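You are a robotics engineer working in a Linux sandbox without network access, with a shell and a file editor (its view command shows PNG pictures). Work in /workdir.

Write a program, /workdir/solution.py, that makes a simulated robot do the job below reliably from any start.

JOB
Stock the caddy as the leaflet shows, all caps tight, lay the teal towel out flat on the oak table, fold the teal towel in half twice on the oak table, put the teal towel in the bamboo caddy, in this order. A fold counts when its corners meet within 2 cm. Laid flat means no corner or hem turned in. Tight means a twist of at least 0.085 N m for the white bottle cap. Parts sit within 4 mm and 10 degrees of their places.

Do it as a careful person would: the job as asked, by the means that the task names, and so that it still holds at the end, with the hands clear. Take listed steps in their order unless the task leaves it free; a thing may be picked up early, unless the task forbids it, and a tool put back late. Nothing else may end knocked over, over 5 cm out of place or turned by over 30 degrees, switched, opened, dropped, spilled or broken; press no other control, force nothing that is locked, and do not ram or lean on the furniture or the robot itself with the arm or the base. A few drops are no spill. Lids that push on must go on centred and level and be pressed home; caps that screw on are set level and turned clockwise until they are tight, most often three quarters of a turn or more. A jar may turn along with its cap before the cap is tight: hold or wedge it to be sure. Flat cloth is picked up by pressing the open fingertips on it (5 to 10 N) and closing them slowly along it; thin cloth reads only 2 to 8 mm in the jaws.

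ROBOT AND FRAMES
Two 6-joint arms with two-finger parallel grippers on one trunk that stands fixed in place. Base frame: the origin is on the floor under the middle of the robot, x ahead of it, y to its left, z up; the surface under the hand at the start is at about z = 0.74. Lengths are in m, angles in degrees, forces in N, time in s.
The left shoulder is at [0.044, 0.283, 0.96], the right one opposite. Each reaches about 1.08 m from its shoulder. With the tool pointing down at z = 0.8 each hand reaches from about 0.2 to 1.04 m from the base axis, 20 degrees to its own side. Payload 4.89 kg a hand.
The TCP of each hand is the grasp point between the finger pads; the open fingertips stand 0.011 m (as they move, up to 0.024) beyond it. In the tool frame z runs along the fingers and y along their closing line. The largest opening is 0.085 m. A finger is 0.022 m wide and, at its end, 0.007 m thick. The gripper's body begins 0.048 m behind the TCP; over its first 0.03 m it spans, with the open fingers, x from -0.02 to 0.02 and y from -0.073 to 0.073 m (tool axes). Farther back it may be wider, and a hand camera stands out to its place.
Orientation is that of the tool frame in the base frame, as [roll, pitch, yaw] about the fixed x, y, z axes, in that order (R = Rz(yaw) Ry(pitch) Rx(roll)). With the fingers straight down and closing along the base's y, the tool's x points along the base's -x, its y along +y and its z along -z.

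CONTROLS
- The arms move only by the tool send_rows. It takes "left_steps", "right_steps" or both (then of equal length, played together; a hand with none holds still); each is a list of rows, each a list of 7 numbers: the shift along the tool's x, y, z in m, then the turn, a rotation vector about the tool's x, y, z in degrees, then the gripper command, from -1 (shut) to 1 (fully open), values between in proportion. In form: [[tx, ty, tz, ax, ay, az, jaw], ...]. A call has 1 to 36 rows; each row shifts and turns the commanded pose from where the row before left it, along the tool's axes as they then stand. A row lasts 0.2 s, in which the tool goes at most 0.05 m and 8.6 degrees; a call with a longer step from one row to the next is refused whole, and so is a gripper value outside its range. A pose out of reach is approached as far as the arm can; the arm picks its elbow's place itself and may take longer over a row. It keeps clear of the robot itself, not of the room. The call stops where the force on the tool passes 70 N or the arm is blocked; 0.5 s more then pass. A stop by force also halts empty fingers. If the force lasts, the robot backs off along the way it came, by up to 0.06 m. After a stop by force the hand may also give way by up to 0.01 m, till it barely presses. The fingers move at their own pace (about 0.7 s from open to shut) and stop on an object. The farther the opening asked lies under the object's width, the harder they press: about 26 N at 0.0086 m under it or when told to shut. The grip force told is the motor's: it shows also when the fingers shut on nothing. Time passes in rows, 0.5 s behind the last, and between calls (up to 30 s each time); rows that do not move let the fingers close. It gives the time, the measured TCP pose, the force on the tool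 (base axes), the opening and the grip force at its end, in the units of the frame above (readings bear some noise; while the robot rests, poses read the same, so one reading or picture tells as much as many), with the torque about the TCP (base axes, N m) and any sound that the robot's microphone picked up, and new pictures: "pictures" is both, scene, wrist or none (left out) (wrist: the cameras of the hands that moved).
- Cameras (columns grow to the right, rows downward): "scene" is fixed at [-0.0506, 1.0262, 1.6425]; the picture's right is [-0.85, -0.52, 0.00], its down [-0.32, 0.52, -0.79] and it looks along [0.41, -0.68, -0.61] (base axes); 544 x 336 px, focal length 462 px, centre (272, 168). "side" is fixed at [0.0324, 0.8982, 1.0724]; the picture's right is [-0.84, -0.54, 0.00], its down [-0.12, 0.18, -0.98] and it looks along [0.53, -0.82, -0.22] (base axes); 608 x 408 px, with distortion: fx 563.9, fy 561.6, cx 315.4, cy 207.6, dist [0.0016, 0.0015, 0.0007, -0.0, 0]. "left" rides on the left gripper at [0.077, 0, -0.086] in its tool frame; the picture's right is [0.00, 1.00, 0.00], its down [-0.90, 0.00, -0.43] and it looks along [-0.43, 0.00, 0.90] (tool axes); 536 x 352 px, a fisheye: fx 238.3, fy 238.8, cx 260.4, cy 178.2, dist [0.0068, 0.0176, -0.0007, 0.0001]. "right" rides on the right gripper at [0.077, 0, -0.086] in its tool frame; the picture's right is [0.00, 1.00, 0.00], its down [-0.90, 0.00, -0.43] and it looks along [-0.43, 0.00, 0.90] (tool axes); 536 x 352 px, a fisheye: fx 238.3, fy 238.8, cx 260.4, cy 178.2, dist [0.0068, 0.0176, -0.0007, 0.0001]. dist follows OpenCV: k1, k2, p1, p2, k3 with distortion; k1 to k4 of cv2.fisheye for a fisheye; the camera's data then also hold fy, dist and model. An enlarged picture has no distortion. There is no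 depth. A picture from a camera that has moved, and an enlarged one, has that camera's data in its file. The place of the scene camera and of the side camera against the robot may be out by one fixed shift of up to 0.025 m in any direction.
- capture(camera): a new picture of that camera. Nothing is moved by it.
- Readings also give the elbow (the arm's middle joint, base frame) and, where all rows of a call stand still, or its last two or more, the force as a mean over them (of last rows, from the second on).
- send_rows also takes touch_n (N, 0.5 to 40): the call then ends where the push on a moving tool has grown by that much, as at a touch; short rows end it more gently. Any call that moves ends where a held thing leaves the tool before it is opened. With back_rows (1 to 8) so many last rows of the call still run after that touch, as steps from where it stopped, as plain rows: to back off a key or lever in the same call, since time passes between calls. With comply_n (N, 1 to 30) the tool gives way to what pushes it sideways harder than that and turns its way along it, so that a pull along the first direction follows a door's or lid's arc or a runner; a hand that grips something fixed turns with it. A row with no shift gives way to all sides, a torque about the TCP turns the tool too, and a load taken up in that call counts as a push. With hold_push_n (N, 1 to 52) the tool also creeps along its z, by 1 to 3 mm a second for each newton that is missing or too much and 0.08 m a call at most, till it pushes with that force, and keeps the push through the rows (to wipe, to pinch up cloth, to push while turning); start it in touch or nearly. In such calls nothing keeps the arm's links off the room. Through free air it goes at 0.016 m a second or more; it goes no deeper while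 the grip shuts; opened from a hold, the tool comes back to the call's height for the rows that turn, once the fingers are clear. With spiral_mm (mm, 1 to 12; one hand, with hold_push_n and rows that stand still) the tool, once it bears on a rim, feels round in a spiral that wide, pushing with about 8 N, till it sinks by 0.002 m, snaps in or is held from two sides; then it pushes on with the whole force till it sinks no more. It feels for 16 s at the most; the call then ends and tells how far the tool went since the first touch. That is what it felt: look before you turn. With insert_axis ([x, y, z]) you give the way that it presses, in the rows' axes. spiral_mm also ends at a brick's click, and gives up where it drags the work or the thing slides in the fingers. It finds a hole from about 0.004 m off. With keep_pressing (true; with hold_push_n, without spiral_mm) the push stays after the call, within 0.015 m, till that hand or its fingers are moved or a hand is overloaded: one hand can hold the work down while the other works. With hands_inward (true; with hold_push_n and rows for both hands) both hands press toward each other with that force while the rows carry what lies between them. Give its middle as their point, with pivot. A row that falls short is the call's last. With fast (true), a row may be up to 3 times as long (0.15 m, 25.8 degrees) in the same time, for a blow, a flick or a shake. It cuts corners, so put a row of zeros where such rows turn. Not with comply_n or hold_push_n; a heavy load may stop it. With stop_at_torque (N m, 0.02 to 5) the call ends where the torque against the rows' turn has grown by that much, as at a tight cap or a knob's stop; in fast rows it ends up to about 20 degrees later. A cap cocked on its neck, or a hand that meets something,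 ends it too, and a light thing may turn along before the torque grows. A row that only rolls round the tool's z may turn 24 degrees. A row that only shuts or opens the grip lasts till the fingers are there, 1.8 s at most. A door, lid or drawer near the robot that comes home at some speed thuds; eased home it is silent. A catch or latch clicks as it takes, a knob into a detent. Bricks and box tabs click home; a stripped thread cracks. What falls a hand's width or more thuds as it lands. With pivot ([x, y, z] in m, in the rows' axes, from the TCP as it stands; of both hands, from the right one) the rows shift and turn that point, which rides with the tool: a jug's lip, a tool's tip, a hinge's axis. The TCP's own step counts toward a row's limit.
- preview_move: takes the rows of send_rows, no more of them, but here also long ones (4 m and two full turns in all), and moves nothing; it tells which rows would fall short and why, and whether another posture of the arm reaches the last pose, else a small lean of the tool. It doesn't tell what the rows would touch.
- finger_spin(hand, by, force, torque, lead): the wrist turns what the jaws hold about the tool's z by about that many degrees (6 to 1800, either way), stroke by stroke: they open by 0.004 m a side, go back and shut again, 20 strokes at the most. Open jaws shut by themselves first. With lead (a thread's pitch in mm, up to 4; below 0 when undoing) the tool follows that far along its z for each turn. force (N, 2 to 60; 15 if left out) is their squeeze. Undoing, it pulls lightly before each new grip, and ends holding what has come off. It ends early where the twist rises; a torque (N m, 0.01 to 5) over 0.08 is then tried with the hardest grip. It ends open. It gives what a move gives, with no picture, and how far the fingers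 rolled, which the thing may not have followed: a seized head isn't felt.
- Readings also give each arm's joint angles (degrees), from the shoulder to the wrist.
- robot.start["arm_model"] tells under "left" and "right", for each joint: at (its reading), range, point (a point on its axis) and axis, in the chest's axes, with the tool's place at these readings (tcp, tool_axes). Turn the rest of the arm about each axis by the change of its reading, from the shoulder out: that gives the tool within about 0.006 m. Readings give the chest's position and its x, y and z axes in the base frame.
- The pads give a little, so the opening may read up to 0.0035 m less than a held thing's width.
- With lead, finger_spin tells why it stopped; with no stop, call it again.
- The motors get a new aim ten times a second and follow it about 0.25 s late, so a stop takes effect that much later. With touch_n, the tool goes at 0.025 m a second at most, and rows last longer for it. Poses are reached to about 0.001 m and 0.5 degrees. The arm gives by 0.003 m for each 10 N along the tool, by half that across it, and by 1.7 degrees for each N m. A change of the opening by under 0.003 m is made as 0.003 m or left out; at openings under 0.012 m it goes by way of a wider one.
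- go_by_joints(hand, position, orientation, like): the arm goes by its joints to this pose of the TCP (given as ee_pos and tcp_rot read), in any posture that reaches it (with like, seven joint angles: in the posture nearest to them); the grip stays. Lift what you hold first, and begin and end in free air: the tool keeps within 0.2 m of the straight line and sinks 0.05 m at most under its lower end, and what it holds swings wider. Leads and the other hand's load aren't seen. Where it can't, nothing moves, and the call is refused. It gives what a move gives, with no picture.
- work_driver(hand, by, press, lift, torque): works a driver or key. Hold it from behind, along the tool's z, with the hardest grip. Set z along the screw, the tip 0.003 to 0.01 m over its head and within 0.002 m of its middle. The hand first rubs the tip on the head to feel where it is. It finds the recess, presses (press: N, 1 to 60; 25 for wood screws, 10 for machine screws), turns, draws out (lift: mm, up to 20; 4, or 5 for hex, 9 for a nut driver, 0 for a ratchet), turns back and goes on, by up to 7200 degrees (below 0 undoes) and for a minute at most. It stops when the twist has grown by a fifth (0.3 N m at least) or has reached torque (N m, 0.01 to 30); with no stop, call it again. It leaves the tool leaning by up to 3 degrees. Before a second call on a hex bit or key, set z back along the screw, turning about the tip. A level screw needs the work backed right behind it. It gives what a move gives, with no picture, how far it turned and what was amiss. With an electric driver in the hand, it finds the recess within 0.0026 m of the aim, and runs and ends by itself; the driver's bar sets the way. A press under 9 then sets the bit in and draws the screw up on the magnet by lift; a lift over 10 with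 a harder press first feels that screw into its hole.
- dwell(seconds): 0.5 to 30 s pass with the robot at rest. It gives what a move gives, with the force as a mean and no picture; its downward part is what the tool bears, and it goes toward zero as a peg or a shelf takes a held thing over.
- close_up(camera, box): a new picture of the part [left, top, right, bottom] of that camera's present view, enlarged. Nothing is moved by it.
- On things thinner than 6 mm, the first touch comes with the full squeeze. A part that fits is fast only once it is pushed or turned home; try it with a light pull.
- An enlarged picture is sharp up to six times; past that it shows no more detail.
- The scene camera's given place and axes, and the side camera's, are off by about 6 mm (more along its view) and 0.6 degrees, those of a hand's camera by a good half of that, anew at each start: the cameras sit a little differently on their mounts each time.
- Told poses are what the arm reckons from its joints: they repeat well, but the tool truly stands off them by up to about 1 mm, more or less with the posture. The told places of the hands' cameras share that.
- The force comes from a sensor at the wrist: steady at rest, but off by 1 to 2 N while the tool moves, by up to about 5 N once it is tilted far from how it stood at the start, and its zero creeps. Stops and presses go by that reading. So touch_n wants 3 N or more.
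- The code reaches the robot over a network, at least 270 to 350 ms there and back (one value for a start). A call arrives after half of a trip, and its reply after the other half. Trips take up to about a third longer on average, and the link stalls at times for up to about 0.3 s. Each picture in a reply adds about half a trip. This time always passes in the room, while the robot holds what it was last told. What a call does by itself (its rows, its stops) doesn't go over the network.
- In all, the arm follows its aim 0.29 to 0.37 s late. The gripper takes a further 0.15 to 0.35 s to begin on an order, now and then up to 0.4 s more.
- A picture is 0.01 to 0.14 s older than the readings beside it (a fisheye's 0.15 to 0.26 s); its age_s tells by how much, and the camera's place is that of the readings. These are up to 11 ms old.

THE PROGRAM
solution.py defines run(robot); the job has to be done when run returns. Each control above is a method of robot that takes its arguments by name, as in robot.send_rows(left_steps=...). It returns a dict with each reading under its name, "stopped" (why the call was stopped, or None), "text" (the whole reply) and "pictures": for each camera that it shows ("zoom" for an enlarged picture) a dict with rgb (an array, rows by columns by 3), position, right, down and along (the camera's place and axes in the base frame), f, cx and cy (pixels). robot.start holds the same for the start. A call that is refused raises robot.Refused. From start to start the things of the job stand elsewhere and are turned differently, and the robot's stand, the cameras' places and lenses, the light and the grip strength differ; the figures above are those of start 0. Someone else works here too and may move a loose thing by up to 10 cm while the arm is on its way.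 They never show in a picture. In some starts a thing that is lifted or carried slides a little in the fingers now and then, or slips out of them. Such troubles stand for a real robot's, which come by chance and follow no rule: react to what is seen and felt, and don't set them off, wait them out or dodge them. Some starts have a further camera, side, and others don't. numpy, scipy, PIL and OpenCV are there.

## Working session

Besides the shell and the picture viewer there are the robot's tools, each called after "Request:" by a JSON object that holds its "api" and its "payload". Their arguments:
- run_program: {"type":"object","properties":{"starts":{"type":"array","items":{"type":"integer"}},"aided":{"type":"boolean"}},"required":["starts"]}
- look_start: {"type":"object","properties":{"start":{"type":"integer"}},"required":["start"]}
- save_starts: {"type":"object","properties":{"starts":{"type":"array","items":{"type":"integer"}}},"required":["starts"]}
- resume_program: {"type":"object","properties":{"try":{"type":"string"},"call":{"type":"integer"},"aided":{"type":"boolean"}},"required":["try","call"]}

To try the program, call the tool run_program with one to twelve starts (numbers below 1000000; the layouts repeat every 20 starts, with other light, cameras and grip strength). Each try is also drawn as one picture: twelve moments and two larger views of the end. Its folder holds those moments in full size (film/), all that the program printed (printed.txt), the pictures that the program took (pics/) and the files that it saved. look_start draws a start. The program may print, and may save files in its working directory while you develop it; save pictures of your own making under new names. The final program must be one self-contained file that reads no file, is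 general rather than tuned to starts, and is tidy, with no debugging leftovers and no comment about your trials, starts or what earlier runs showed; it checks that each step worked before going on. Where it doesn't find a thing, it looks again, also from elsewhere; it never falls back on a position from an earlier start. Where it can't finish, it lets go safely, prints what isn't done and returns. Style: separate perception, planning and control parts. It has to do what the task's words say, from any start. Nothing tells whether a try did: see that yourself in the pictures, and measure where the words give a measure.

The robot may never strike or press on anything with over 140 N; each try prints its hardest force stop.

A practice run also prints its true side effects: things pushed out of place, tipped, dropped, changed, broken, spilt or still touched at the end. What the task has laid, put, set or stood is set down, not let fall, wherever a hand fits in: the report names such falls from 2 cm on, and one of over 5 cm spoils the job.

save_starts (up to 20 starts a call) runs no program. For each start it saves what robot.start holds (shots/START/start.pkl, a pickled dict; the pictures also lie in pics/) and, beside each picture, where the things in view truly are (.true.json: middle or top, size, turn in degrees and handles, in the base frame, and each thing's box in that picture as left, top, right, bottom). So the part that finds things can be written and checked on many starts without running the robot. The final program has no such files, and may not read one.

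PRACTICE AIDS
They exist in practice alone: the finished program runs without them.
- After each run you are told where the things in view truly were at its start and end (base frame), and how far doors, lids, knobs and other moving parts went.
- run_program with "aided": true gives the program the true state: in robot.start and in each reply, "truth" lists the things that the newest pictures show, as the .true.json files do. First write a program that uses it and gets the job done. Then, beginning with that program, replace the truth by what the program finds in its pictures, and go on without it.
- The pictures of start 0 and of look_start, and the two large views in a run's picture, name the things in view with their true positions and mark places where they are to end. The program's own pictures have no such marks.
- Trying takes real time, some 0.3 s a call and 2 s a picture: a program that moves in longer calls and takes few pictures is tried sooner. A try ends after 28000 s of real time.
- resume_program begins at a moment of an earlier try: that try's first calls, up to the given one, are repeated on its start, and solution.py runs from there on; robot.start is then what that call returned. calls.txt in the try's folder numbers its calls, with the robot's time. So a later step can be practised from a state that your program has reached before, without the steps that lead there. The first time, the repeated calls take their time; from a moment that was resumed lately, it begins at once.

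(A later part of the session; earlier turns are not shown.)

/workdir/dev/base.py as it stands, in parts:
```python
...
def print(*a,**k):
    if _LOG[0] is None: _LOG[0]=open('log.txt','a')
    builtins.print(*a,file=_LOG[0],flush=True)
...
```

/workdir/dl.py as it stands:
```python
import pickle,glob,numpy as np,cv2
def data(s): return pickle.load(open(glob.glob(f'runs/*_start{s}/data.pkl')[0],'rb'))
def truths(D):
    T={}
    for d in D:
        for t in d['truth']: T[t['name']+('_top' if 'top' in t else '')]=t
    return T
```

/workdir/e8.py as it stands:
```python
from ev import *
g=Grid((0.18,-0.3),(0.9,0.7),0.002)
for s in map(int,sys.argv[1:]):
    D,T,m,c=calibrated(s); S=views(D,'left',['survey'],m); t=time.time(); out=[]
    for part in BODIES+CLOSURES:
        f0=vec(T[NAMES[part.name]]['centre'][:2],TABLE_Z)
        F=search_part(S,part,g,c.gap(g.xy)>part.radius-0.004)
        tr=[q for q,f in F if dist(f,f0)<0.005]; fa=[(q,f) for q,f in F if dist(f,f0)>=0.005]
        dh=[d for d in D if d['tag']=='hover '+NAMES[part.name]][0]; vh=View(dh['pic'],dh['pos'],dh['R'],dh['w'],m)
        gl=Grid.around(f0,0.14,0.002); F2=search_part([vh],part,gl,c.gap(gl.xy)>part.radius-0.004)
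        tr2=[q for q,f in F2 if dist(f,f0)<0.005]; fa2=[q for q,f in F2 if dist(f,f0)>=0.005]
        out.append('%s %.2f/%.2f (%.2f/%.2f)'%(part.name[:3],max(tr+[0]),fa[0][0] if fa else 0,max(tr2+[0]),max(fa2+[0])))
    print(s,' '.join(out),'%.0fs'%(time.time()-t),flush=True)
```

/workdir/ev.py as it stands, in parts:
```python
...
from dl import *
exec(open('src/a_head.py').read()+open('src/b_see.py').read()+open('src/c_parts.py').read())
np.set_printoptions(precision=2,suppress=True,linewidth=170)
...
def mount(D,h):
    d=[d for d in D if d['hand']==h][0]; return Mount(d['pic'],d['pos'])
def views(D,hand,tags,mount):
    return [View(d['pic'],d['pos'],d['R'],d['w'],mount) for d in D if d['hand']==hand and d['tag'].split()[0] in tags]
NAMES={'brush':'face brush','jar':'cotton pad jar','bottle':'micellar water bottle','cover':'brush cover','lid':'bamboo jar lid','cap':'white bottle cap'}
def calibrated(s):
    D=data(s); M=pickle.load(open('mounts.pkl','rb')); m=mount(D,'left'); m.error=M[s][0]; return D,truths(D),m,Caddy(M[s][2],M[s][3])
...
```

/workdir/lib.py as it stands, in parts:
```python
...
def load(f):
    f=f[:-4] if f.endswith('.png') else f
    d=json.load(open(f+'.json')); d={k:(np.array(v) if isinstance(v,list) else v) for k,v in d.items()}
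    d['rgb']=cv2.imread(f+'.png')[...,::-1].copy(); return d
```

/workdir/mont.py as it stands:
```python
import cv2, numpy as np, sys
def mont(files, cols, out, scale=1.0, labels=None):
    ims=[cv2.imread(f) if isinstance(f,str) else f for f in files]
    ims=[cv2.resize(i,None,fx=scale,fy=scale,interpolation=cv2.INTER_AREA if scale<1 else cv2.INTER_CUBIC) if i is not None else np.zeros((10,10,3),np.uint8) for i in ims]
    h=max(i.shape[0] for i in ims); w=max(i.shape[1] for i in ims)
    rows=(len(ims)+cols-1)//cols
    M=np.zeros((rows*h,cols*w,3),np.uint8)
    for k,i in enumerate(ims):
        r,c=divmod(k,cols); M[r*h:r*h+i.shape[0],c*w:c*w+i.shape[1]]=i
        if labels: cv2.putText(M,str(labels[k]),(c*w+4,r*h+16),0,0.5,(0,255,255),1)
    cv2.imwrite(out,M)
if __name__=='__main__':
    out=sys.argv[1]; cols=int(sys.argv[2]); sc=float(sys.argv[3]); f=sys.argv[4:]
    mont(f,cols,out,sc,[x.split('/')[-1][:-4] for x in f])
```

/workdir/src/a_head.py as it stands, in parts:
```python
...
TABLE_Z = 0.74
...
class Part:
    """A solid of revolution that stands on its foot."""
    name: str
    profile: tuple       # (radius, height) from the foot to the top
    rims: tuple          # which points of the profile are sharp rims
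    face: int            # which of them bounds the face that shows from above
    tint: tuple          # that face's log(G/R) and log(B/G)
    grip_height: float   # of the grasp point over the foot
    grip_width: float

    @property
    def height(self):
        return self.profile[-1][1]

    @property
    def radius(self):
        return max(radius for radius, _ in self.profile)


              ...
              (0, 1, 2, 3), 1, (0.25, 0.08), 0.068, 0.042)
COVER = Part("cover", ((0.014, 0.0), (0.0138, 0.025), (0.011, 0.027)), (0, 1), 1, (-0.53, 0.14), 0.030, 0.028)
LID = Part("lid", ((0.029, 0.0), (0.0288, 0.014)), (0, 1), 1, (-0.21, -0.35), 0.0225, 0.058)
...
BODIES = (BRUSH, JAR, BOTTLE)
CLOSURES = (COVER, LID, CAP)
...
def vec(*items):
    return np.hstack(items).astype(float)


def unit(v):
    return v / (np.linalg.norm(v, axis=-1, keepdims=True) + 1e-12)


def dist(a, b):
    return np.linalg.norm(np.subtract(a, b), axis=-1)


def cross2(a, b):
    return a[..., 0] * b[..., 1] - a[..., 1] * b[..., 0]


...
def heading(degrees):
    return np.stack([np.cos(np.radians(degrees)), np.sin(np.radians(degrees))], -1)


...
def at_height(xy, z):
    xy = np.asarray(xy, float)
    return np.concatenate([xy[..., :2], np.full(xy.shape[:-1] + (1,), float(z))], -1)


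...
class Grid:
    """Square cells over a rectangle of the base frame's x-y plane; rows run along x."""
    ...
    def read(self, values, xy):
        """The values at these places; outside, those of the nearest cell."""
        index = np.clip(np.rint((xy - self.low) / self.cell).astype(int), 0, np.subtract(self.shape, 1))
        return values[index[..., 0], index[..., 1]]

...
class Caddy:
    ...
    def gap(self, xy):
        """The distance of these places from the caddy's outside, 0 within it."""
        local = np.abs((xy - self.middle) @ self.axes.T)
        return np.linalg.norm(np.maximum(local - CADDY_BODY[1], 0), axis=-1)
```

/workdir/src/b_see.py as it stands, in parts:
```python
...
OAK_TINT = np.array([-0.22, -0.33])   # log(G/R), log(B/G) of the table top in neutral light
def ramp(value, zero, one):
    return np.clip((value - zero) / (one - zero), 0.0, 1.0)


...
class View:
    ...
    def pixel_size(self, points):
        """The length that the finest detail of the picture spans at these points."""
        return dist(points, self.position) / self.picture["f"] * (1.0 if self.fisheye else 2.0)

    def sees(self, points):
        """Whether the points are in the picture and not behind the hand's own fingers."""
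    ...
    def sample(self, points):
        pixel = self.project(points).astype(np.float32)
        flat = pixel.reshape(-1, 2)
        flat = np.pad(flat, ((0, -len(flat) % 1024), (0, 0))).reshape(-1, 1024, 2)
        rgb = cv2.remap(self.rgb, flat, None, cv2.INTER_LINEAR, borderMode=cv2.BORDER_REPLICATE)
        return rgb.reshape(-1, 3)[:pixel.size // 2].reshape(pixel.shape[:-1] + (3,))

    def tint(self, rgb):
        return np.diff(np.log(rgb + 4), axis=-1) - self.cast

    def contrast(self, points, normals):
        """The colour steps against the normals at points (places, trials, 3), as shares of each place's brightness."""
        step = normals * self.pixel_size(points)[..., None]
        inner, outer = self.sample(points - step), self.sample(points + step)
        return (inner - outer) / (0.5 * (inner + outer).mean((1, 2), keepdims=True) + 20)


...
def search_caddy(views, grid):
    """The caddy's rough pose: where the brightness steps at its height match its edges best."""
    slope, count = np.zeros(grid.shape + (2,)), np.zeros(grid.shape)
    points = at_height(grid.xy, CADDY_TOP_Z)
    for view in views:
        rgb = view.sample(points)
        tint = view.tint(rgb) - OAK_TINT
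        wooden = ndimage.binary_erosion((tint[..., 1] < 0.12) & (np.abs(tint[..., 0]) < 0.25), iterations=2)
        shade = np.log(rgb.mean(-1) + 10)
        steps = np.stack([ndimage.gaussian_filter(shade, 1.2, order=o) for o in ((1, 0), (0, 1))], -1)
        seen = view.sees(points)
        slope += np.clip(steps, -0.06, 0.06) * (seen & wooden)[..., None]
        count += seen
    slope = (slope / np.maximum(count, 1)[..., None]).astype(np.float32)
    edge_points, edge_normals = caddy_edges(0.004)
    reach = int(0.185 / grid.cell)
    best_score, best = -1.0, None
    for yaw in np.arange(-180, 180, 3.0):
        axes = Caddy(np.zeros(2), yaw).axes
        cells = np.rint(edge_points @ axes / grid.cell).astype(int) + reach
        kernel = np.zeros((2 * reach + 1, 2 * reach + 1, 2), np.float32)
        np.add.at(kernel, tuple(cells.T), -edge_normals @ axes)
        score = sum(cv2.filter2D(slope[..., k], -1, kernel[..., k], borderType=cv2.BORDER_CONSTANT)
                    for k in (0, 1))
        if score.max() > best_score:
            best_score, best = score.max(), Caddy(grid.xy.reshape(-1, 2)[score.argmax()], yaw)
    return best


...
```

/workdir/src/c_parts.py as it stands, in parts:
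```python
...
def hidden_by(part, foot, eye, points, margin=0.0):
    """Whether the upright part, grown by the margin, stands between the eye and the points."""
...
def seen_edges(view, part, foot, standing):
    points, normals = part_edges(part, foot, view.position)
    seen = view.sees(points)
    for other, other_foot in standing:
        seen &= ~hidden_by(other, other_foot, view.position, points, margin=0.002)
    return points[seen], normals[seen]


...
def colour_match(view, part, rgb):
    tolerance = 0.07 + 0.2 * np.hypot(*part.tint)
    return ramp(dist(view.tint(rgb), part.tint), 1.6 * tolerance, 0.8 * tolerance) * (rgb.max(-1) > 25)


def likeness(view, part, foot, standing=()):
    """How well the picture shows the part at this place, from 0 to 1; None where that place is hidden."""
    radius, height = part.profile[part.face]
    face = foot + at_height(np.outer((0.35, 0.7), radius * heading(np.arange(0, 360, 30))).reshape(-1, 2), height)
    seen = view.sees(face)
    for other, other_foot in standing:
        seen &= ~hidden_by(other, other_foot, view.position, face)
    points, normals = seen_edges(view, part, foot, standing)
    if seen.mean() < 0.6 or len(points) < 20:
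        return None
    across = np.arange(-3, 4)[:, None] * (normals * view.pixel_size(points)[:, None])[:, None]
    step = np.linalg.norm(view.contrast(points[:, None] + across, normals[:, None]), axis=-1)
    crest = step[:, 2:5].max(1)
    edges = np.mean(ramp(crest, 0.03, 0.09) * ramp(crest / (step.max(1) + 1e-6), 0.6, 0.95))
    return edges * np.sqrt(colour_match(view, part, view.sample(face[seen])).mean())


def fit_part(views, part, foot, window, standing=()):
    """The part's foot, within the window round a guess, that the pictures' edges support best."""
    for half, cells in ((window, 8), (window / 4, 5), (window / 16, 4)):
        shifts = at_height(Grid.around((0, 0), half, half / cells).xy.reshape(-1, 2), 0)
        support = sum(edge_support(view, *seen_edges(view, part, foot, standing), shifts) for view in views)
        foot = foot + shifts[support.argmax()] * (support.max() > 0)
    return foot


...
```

View /workdir/v/a.png

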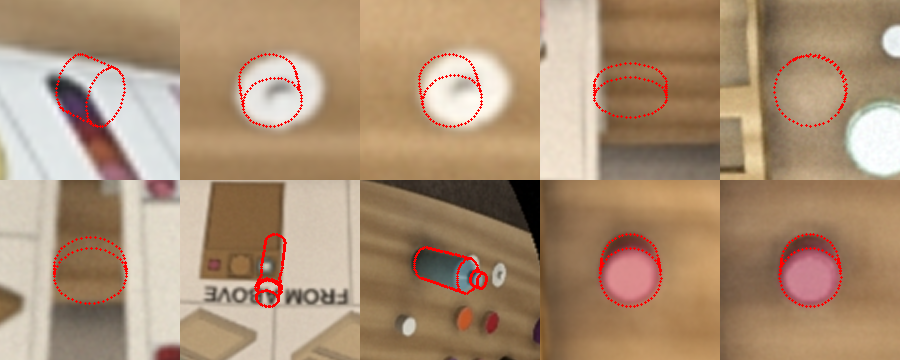

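```bash
cd /workdir; python3 - <<'E'
s=open('src/a_head.py').read()
s=s.replace("(-0.53, 0.14)","(-0.48, 0.13)")
open('src/a_head.py','w').write(s)
s=open('src/c_parts.py').read()
i=s.index('def likeness'); j=s.index('def fit_part')
s=s[:i]+'''def likeness(view, part, foot, standing=()):
    """How well the picture shows the part at this place, from 0 to 1; None where that place is hidden."""
    radius, height = part.profile[part.face]
    radial = at_height(heading(np.arange(0, 360, 10)), 0)
    rim, face = (foot + vec(0, 0, height) + share * radius * radial for share in (1.0, 0.6))
    seen = view.sees(rim)
    for other, other_foot in standing:
        seen &= ~hidden_by(other, other_foot, view.position, rim)
    points, normals = seen_edges(view, part, foot, standing)
    if seen.mean() < 0.6 or len(points) < 20:
        return None
    across = np.arange(-3, 4)[:, None] * (normals * view.pixel_size(points)[:, None])[:, None]
    step = np.linalg.norm(view.contrast(points[:, None] + across, normals[:, None]), axis=-1)
    crest = step[:, 2:5].max(1)
    edges = np.mean(ramp(crest, 0.03, 0.09) * ramp(crest / (step.max(1) + 1e-6), 0.6, 0.95))
    step = view.contrast(rim[seen, None], radial[seen, None])[:, 0]
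    closed = np.linalg.norm(np.mean(step / (np.linalg.norm(step, axis=-1, keepdims=True) + 0.04), axis=0))
    return np.sqrt(edges * colour_match(view, part, view.sample(face[seen])).mean()) * closed


'''+s[j:]
open('src/c_parts.py','w').write(s)
E
export OMP_NUM_THREADS=1; (python3 e8.py 20 21 22 23 24 & python3 e8.py 25 26 27 28 29; wait)
```

```text
20 bru 0.81/0.47 (0.66/0.33) jar 0.82/0.31 (0.81/0.26) bot 0.66/0.31 (0.57/0.19) cov 0.62/0.44 (0.38/0.12) lid 0.80/0.26 (0.80/0.31) cap 0.83/0.50 (0.84/0.33) 6s
25 bru 0.85/0.51 (0.52/0.18) jar 0.77/0.28 (0.80/0.11) bot 0.65/0.29 (0.71/0.16) cov 0.48/0.43 (0.36/0.21) lid 0.76/0.34 (0.81/0.21) cap 0.80/0.32 (0.85/0.22) 6s
26 bru 0.80/0.38 (0.43/0.18) jar 0.76/0.27 (0.74/0.17) bot 0.72/0.31 (0.70/0.16) cov 0.47/0.40 (0.36/0.21) lid 0.80/0.30 (0.79/0.33) cap 0.87/0.43 (0.86/0.23) 6s
21 bru 0.84/0.41 (0.35/0.35) jar 0.77/0.28 (0.77/0.20) bot 0.66/0.34 (0.70/0.15) cov 0.53/0.40 (0.43/0.27) lid 0.80/0.36 (0.78/0.27) cap 0.80/0.41 (0.78/0.21) 6s
22 bru 0.82/0.31 (0.15/0.29) jar 0.75/0.25 (0.76/0.20) bot 0.71/0.28 (0.73/0.16) cov 0.57/0.41 (0.49/0.26) lid 0.80/0.45 (0.82/0.24) cap 0.87/0.46 (0.86/0.44) 6s
27 bru 0.80/0.51 (0.71/0.22) jar 0.77/0.32 (0.74/0.15) bot 0.67/0.32 (0.72/0.09) cov 0.57/0.42 (0.40/0.13) lid 0.76/0.42 (0.76/0.32) cap 0.84/0.49 (0.85/0.45) 6s
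28 bru 0.86/0.50 (0.82/0.49) jar 0.81/0.30 (0.79/0.22) bot 0.68/0.33 (0.68/0.15) cov 0.68/0.40 (0.46/0.22) lid 0.81/0.42 (0.83/0.24) cap 0.84/0.45 (0.85/0.22) 6s
23 bru 0.79/0.31 (0.64/0.25) jar 0.81/0.26 (0.75/0.16) bot 0.68/0.26 (0.74/0.14) cov 0.56/0.52 (0.41/0.21) lid 0.68/0.33 (0.82/0.24) cap 0.88/0.53 (0.85/0.24) 6s
29 bru 0.84/0.30 (0.80/0.27) jar 0.81/0.37 (0.77/0.17) bot 0.59/0.33 (0.69/0.11) cov 0.54/0.30 (0.40/0.11) lid 0.79/0.32 (0.81/0.28) cap 0.89/0.41 (0.85/0.67) 6s
24 bru 0.83/0.45 (0.65/0.30) jar 0.79/0.35 (0.79/0.18) bot 0.67/0.29 (0.75/0.12) cov 0.51/0.48 (0.40/0.16) lid 0.78/0.38 (0.80/0.22) cap 0.80/0.40 (0.83/0.33) 6s
```

```bash
cd /workdir; python3 - <<'E'
s=open('src/c_parts.py').read()
i=s.index('def likeness'); j=s.index('def fit_part')
s=s[:i]+'''def agreement(steps, floor):
    """How far the steps across an outline all point the same way, from 0 to 1."""
    return np.linalg.norm(np.mean(steps / (np.linalg.norm(steps, axis=-1, keepdims=True) + floor), axis=0))


def likeness(view, part, foot, standing=()):
    """How well the picture shows the part at this place, from 0 to 1; None where that place is hidden."""
    radius, height = part.profile[part.face]
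    radial = at_height(heading(np.arange(0, 360, 10)), 0)
    rim, face = (foot + vec(0, 0, height) + share * radius * radial for share in (1.0, 0.6))
    seen = view.sees(rim)
    for other, other_foot in standing:
        seen &= ~hidden_by(other, other_foot, view.position, rim)
    points, normals = seen_edges(view, part, foot, standing)
    if seen.mean() < 0.6 or len(points) < 20:
        return None
    pixel = normals * view.pixel_size(points)[:, None]
    steps = view.contrast(points[:, None] + np.arange(-3, 4)[:, None] * pixel[:, None], normals[:, None])
    strength = np.linalg.norm(steps, axis=-1)
    crest = strength[:, 2:5].max(1)
    edges = np.mean(ramp(crest, 0.03, 0.09) * ramp(crest / (strength.max(1) + 1e-6), 0.6, 0.95))
    closed = agreement(view.contrast(rim[seen, None], radial[seen, None])[:, 0], 0.04)
    beyond = 2 * (points + 0.0015 * normals) - view.position
    outer = ~hidden_by(part, foot, view.position, beyond)
    if part.tinted and outer.sum() > 10:
        inside, outside = (view.tint(view.sample((points + k * pixel)[outer])) for k in (-2, 2))
        closed = max(closed, agreement(inside - outside, 0.03))
    return np.sqrt(edges * colour_match(view, part, view.sample(face[seen])).mean()) * closed


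'''+s[j:]
open('src/c_parts.py','w').write(s)
s=open('src/a_head.py').read()
s=s.replace('''    @property
    def height(self):''','''    @property
    def tinted(self):
        """Whether its flanks stand out from wood by their colour."""
        return self.name in ("brush", "bottle", "cover")

    @property
    def height(self):''')
open('src/a_head.py','w').write(s)
E
export OMP_NUM_THREADS=1; (python3 e8.py 20 21 22 23 24 & python3 e8.py 25 26 27 28 29; wait)
```

```text
20 bru 0.81/0.47 (0.66/0.33) jar 0.82/0.31 (0.81/0.26) bot 0.85/0.53 (0.81/0.35) cov 0.78/0.58 (0.57/0.16) lid 0.80/0.26 (0.80/0.31) cap 0.83/0.50 (0.84/0.33) 5s
25 bru 0.85/0.51 (0.63/0.28) jar 0.77/0.28 (0.80/0.11) bot 0.83/0.45 (0.78/0.37) cov 0.89/0.60 (0.80/0.21) lid 0.76/0.34 (0.81/0.21) cap 0.80/0.32 (0.85/0.22) 6s
21 bru 0.84/0.41 (0.55/0.35) jar 0.77/0.28 (0.77/0.20) bot 0.87/0.51 (0.87/0.32) cov 0.85/0.58 (0.80/0.46) lid 0.80/0.36 (0.78/0.27) cap 0.80/0.41 (0.78/0.21) 6s
26 bru 0.80/0.38 (0.65/0.19) jar 0.76/0.27 (0.74/0.17) bot 0.87/0.39 (0.86/0.54) cov 0.83/0.55 (0.79/0.21) lid 0.80/0.30 (0.79/0.33) cap 0.87/0.43 (0.86/0.23) 6s
27 bru 0.80/0.51 (0.71/0.22) jar 0.77/0.32 (0.74/0.15) bot 0.78/0.48 (0.74/0.19) cov 0.87/0.59 (0.73/0.16) lid 0.76/0.42 (0.76/0.32) cap 0.84/0.49 (0.85/0.45) 5s
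22 bru 0.82/0.31 (0.55/0.29) jar 0.75/0.25 (0.76/0.20) bot 0.81/0.47 (0.79/0.26) cov 0.86/0.57 (0.84/0.42) lid 0.80/0.45 (0.82/0.24) cap 0.87/0.46 (0.86/0.44) 5s
28 bru 0.86/0.50 (0.82/0.49) jar 0.81/0.30 (0.79/0.22) bot 0.85/0.51 (0.85/0.38) cov 0.81/0.56 (0.66/0.22) lid 0.81/0.42 (0.83/0.24) cap 0.84/0.45 (0.85/0.22) 6s
23 bru 0.79/0.31 (0.69/0.25) jar 0.81/0.26 (0.75/0.16) bot 0.88/0.40 (0.83/0.29) cov 0.91/0.56 (0.85/0.21) lid 0.68/0.33 (0.82/0.24) cap 0.88/0.53 (0.85/0.24) 6s
29 bru 0.84/0.37 (0.80/0.27) jar 0.81/0.37 (0.77/0.17) bot 0.89/0.66 (0.82/0.19) cov 0.79/0.36 (0.73/0.17) lid 0.79/0.32 (0.81/0.28) cap 0.89/0.41 (0.85/0.67) 6s
24 bru 0.83/0.45 (0.65/0.30) jar 0.79/0.35 (0.79/0.18) bot 0.86/0.46 (0.83/0.35) cov 0.88/0.64 (0.84/0.16) lid 0.78/0.38 (0.80/0.22) cap 0.80/0.40 (0.83/0.33) 6s
```

```bash
cd /workdir; cat > src/d_table.py <<'E'
# ======================================================================================
# Perception: the free table
# ======================================================================================

def towel_coloured(view, rgb):
    green, blue = np.moveaxis(view.tint(rgb), -1, 0)
    return (green > 0.14) & (blue < 0.04 + 0.05 * green) & (blue > -0.3) & (rgb.max(-1) > 20)


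def largest_region(mask):
    labels, count = ndimage.label(mask)
    return labels == 1 + np.argmax(np.bincount(labels.ravel(), minlength=2)[1:]) if count else mask


class TableMap:
    """Where the table top is, and where other things stand on it. Wood and the towel count as free."""

    def __init__(self, views, ignore):
        self.grid = grid = Grid((0.05, -0.95), (1.15, 0.90), 0.005)
        points = at_height(grid.xy, TABLE_Z)
        bare, soft, count = np.zeros((3,) + grid.shape)
        for view in views:
            rgb, seen = view.sample(points), view.sees(points)
            wood = seen & (dist(view.tint(rgb), OAK_TINT - (0, 0.02)) < 0.11)
            if wood.any():
                bare += wood & (rgb[..., 1] > 0.45 * np.median(rgb[wood, 1]))
            soft += seen & towel_coloured(view, rgb)
            count += seen
        free = (bare > 0.34 * count) | ndimage.binary_dilation(soft > 0.5 * count, iterations=2)
        for part, foot in ignore:
            free |= dist(grid.xy, foot[:2]) < part.radius + 0.3 * part.height + 0.01
        free = largest_region(ndimage.binary_opening(ndimage.median_filter(free, 3), iterations=2))
        hull = cv2.convexHull(np.argwhere(free)[:, ::-1].astype(np.int32))
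        top = cv2.fillConvexPoly(np.zeros(grid.shape, np.uint8), hull, 1) > 0
        self.edge_gap = ndimage.distance_transform_edt(top) * grid.cell
        taken = ndimage.binary_opening(top & ~free, iterations=2)
        self.thing_gap = ndimage.distance_transform_edt(~taken) * grid.cell
        # Heights are unknown: a thing is taken to rise as steeply as a standing leaflet.
        inside = ndimage.distance_transform_edt(taken | ~top) * grid.cell
        self.heights = TABLE_Z + taken * np.minimum(0.015 + 2.8 * inside, 0.27)
E
sed -i "s#+open('src/c_parts.py').read()#+open('src/c_parts.py').read()+open('src/d_table.py').read()#" ev.py
cat > e10.py <<'E'
from ev import *
from mont import mont
ims=[]; M=pickle.load(open('mounts.pkl','rb'))
for s in range(20,30):
    D,T,m,c=calibrated(s); mr=mount(D,'right'); mr.error=M[s][1]; S=views(D,'left',['survey'],m)+views(D,'right',['survey'],mr)
    tm=TableMap(S,[(p,vec(T[NAMES[p.name]]['centre'])) for p in BODIES+CLOSURES])
    im=np.zeros(tm.grid.shape+(3,),np.uint8); im[tm.edge_gap>0]=(90,140,190); h=tm.heights-TABLE_Z; im[h>0]=0; im[...,2][h>0]=80+h[h>0]*600
    im[c.gap(tm.grid.xy)==0]//=2
    for p in BODIES+CLOSURES: im[dist(tm.grid.xy,T[NAMES[p.name]]['centre'][:2])<p.radius]=255
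    ims.append(im[::-1,::-1].copy()); col=tm.edge_gap[:,np.argmin(abs(tm.grid.xy[0,:,1]+0.25))]; print(s,tm.grid.xy[col>0,0,0][[0,-1]].round(3).tolist(),T['oak table_top']['top'][0]-0.34)
mont(ims,4,'v/a.png')
E
python3 e10.py
```

```text
20 [0.235, 0.94] 0.24799999999999994
21 [0.24, 0.94] 0.24799999999999994
22 [0.285, 0.99] 0.298
23 [0.335, 1.035] 0.3479999999999999
24 [0.285, 0.99] 0.298
25 [0.285, 0.99] 0.298
26 [0.235, 0.935] 0.24799999999999994
27 [0.235, 0.94] 0.24799999999999994
28 [0.285, 0.99] 0.298
29 [0.24, 0.94] 0.24799999999999994
```

View /workdir/v/a.png

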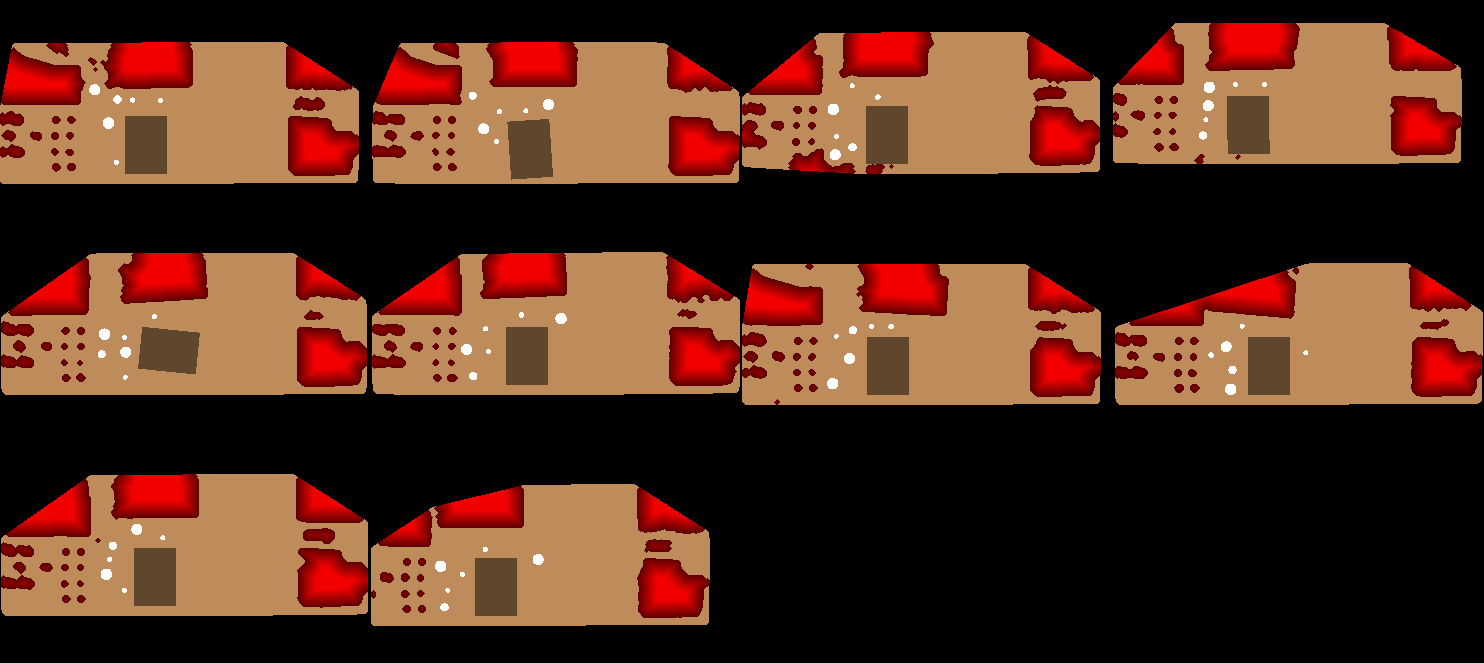

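```bash
cd /workdir; python3 - <<'E'
s=open('src/d_table.py').read()
s=s.replace('''            wood = seen & (dist(view.tint(rgb), OAK_TINT - (0, 0.02)) < 0.11)
''','''            tint = view.tint(rgb)
            depth = tint @ OAK_TINT / (OAK_TINT @ OAK_TINT)
            wood = seen & (depth > 0.55) & (depth < 1.4) & (np.abs(cross2(tint, unit(OAK_TINT))) < 0.08)
''')
s=s.replace('''        self.edge_gap = ndimage.distance_transform_edt(top) * grid.cell
        taken = ndimage.binary_opening(top & ~free, iterations=2)
''','''        self.edge_gap = ndimage.distance_transform_edt(top) * grid.cell - 0.012
        behind = grid.xy[..., 0] > grid.xy[top, 0].mean()
        taken = ndimage.binary_opening((top | behind) & ~free, iterations=2)
''')
s=s.replace('''        inside = ndimage.distance_transform_edt(taken | ~top) * grid.cell
''','''        inside = ndimage.distance_transform_edt(taken, sampling=(1, 3)) * grid.cell
''')
open('src/d_table.py','w').write(s)
E
python3 e10.py >/dev/null; grep -n "" runs/011_start0/log.txt | sed -E 's/ +/ /g' | grep -v "^[0-9]*: TEXT *$" | sed -n 60,140p | cut -c1-210; echo; sed -E 's/ +/ /g' runs/012_start0/log.txt | cut -c1-200 | tail -32
```

```text
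60: [87/183] left [0.5331 0.1051 0.8564] [-180.0, -0.1, -90.3] F[1.1, 0.3, 7.0] w0.0266 g26.2 
61: cover [0.533, 0.104, 0.84] 0 -91.0 [0.826, 0.853] []
62: brush [0.533, 0.105, 0.797] 0 -44.0 [0.75, 0.844] []
63: [89/190] left [0.5334 0.1045 0.8553] [-179.9, 0.2, -90.3] F[-0.2, 1.4, 15.0] w0.0266 g25.9 heard: snap
64: TEXT heard: snap
65: cover [0.534, 0.104, 0.839] 0 -91.0 [0.825, 0.852] []
66: brush [0.534, 0.104, 0.797] 0 -44.0 [0.75, 0.844] []
67: [91/198] left [0.5339 0.1044 0.8551] [-179.8, 0.0, -90.3] F[-0.5, 1.1, 23.3] w0.0266 g25.9 
68: cover [0.534, 0.104, 0.839] 0 -91.0 [0.825, 0.852] []
69: brush [0.534, 0.104, 0.797] 0 -44.0 [0.75, 0.844] []
70: [94/204] left [0.5338 0.1046 0.8544] [-179.8, 0.0, -90.3] F[0.9, 0.1, 0.0] w0.0422 g0.1 
71: [95/206] left [0.5323 0.1056 0.9203] [180.0, 0.0, -90.3] F[0.1, 0.3, -0.6] w0.0422 g0.0 
72: cover [0.534, 0.104, 0.839] 0 -91.0 [0.825, 0.852] []
73: brush [0.534, 0.104, 0.797] 0 -44.0 [0.75, 0.844] []
74: [99/212] left [0.5364 0.3601 0.93 ] [-179.9, 0.1, -179.8] F[0.5, 0.4, 0.1] w0.0799 g0.0 
75: lid [0.537, 0.36, 0.747] 0 -105.0 [0.74, 0.754] []
76: [101/217] left [0.5361 0.3599 0.7632] [-180.0, 0.0, -179.7] F[0.6, -0.1, 0.9] w0.0799 g0.1 
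77: [104/222] left [0.5362 0.3599 0.7633] [-180.0, 0.1, -179.7] F[0.4, -0.2, 0.9] w0.0577 g26.0 
78: lid [0.537, 0.36, 0.747] 0 -105.0 [0.74, 0.754] []
79: [107/228] left [0.5373 0.3596 0.9295] [-180.0, 0.0, -179.7] F[0.1, -0.5, -0.3] w0.0577 g26.0 
80: lid [0.538, 0.359, 0.913] 0 -105.0 [0.906, 0.92] []
81: [110/235] left [0.5338 0.174 0.9291] [-179.9, 0.2, -90.5] F[0.4, 1.1, -0.3] w0.0577 g25.2 
82: [112/237] left [0.5343 0.1738 0.8487] [-179.9, 0.2, -90.0] F[1.1, 0.0, -0.5] w0.0577 g26.3 
83: lid [0.534, 0.174, 0.832] 0 -15.0 [0.825, 0.84] []
84: jar [0.534, 0.174, 0.783] 0 -2.0 [0.75, 0.816] []
85: [114/243] left [0.5342 0.1738 0.8326] [-180.0, 0.2, -90.0] F[-0.2, -0.5, 1.7] w0.0577 g26.0 stopped in row 2 (left hand): the force on the tool changed by as much
86: lid [0.534, 0.174, 0.816] 0 -15.0 [0.809, 0.824] []
87: jar [0.534, 0.174, 0.783] 0 -2.0 [0.75, 0.816] []
88: [116/248] left [0.5343 0.1737 0.8324] [-179.9, 0.2, -90.0] F[-1.2, -0.2, 7.4] w0.0577 g25.7 
89: lid [0.534, 0.174, 0.816] 0 -15.0 [0.809, 0.823] []
90: jar [0.534, 0.174, 0.783] 0 -2.0 [0.75, 0.816] []
91: [119/255] left [0.534 0.1739 0.8313] [-180.0, 0.2, -90.0] F[-2.7, 0.6, 15.2] w0.0577 g25.4 heard: snap
92: TEXT heard: snap
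93: lid [0.534, 0.174, 0.815] 0 -15.0 [0.808, 0.822] []
94: jar [0.534, 0.174, 0.783] 0 -2.0 [0.75, 0.816] []
95: [121/259] left [0.5345 0.1737 0.8264] [-179.7, 0.1, -90.1] F[-2.0, -0.5, 18.8] w0.0577 g25.7 
96: lid [0.535, 0.174, 0.815] 0 -15.0 [0.808, 0.822] []
97: jar [0.535, 0.174, 0.783] 0 -2.0 [0.75, 0.816] []
98: [124/265] left [0.5344 0.1738 0.8265] [-179.6, 0.1, -90.1] F[0.9, -0.1, 0.2] w0.0733 g0.1 
99: [125/267] left [0.5338 0.1742 0.9218] [179.9, 0.2, -90.1] F[0.9, 0.6, -0.3] w0.0733 g0.0 
100: lid [0.535, 0.174, 0.815] 0 -15.0 [0.808, 0.822] []
101: jar [0.535, 0.174, 0.783] 0 -2.0 [0.75, 0.816] []
102: [129/272] left [0.6515 0.0998 0.9308] [-179.7, -0.1, -180.0] F[0.5, 0.3, 0.2] w0.0503 g0.1 
103: cap [0.651, 0.1, 0.749] 0 -39.0 [0.74, 0.758] []
104: [132/277] left [0.6515 0.101 0.7664] [-179.8, -0.2, 179.9] F[0.6, 0.0, 0.9] w0.05 g0.1 
105: [134/281] left [0.6513 0.1011 0.7664] [-179.8, -0.1, -180.0] F[0.7, 0.2, 0.9] w0.0244 g25.8 
106: cap [0.651, 0.101, 0.749] 0 -38.0 [0.74, 0.758] []
107: [136/287] left [0.6507 0.0999 0.9297] [-179.8, -0.2, -180.0] F[0.6, 0.6, 0.2] w0.0244 g25.5 
108: cap [0.651, 0.099, 0.913] 0 -38.0 [0.904, 0.922] []
109: [140/295] left [0.534 0.2396 0.9292] [-179.9, 0.3, -90.2] F[0.1, 0.4, -0.4] w0.0244 g25.9 
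110: [141/298] left [0.5342 0.2397 0.8886] [-179.8, 0.2, -90.1] F[0.8, 0.3, 0.4] w0.0244 g25.7 
111: cap [0.534, 0.239, 0.871] 0 52.0 [0.862, 0.88] []
112: bottle [0.534, 0.24, 0.801] 0 69.0 [0.75, 0.852] []
113: [143/303] left [0.5344 0.24 0.8772] [-179.9, 0.2, -90.1] F[-0.1, 0.2, -1.8] w0.0244 g26.2 stopped in row 1 (left hand): the force on the tool changed by as much
114: cap [0.534, 0.24, 0.86] 0 52.0 [0.851, 0.869] []
115: bottle [0.534, 0.24, 0.807] 0 68.0 [0.756, 0.858] []
116: [146/311] left [0.5347 0.2404 0.8705] [-179.8, 0.3, 174.1] F[-1.7, -1.0, 9.3] w0.0244 g26.0 
117:[-0.09, 0.11, 0.04] [5.3, 13.1, 0.0, 118.8, 132.2, 89.8, -0.6]
118: cap [0.535, 0.24, 0.853] 0 -44.0 [0.844, 0.862] []
119: bottle [0.535, 0.24, 0.801] 0 50.0 [0.75, 0.852] []
120: [149/320] left [0.5342 0.2398 0.8695] [179.9, -0.2, 77.7] F[-1.8, 0.7, 9.4] w0.0244 g25.8 
121:[-0.21, 0.25, 0.03] [5.6, 13.3, 0.0, 118.7, 132.1, 90.1, -96.7]
122: cap [0.535, 0.24, 0.852] 0 -140.0 [0.843, 0.861] []
123: bottle [0.535, 0.24, 0.801] 0 50.0 [0.75, 0.852] []

 [173/48] left [0.5347 0.2403 0.8695] [-179.8, 0.5, -162.0] F[-1.9, -0.9, 14.6] w0.0248 g26.0 
[-0.03, 0.11, 0.01]
 [175/54] left [0.5348 0.2403 0.869 ] [179.9, 0.5, 158.0] F[-1.6, 0.1, 14.4] w0.0248 g25.5 
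[-0.18, 0.13, 0.03] [5.4, 13.3, 0.0, 119.0, 132.8, 90.0, -16.6]
 cap [0.535, 0.24, 0.851] 0 60.0 [0.842, 0.86] []
 bottle [0.535, 0.24, 0.801] 0 48.0 [0.75, 0.852] []
 [177/62] left [0.5348 0.24 0.8685] [179.8, 0.2, 118.2] F[-1.4, -0.4, 12.3] w0.0248 g26.0 
[0.08, 0.23, 0.03] [5.4, 13.4, 0.0, 118.8, 132.5, 89.9, -56.4]
 cap [0.535, 0.24, 0.851] 0 20.0 [0.842, 0.86] []
 bottle [0.535, 0.24, 0.801] 0 48.0 [0.75, 0.852] []
 [180/70] left [0.5346 0.24 0.8681] [179.6, -0.2, 77.9] F[-1.5, -0.9, 13.9] w0.0248 g25.7 
[-0.02, 0.19, 0.03] [5.5, 13.4, 0.0, 118.9, 132.7, 90.1, -96.6]
 cap [0.535, 0.24, 0.85] 0 -21.0 [0.841, 0.859] []
 bottle [0.535, 0.24, 0.801] 0 48.0 [0.75, 0.852] []
 [182/75] left [0.5346 0.24 0.8682] [179.7, -0.2, 77.9] F[0.8, 0.1, -0.5] w0.0359 g0.2 
 [184/77] left [0.5345 0.2401 0.8627] [-179.9, 0.3, -161.9] F[1.4, 0.0, 0.2] w0.0359 g0.0 
 [185/78] left [0.5343 0.2403 0.8696] [-179.8, 0.3, -162.0] F[0.3, 0.1, 0.2] w0.0359 g0.1 
 [187/80] left [0.5343 0.2404 0.8698] [-179.8, 0.3, -162.0] F[0.5, 0.1, 0.2] w0.0248 g25.8 
 [188/84] left [0.5347 0.2403 0.8696] [-179.9, 0.4, -162.0] F[-3.6, 0.7, 17.8] w0.0244 g25.9 
[0.08, 0.16, -0.01]
 [190/90] left [0.5346 0.2404 0.8692] [179.8, 0.6, 158.1] F[-2.8, 0.0, 16.5] w0.0244 g26.1 
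[-0.15, 0.11, 0.02] [5.4, 13.2, 0.0, 119.1, 132.9, 90.0, -16.5]
 cap [0.535, 0.24, 0.85] 0 -60.0 [0.841, 0.859] []
 bottle [0.535, 0.24, 0.801] 0 48.0 [0.75, 0.852] []
 [192/98] left [0.5348 0.24 0.8688] [179.7, 0.2, 118.1] F[-2.7, 1.3, 17.0] w0.0244 g25.6 
[-0.28, 0.16, 0.03] [5.4, 13.4, 0.0, 118.9, 132.6, 90.0, -56.5]
 cap [0.535, 0.24, 0.85] 0 -100.0 [0.841, 0.859] []
 bottle [0.535, 0.24, 0.801] 0 47.0 [0.75, 0.852] []
 [195/106] left [0.5347 0.2399 0.8683] [179.8, -0.1, 78.2] F[-1.7, 2.8, 16.5] w0.0244 g25.1 
[-0.07, 0.16, 0.13] [5.5, 13.5, 0.0, 118.8, 132.5, 90.1, -96.4]
 cap [0.535, 0.24, 0.849] 0 -139.0 [0.84, 0.858] []
 bottle [0.535, 0.24, 0.801] 0 47.0 [0.75, 0.852] []
```

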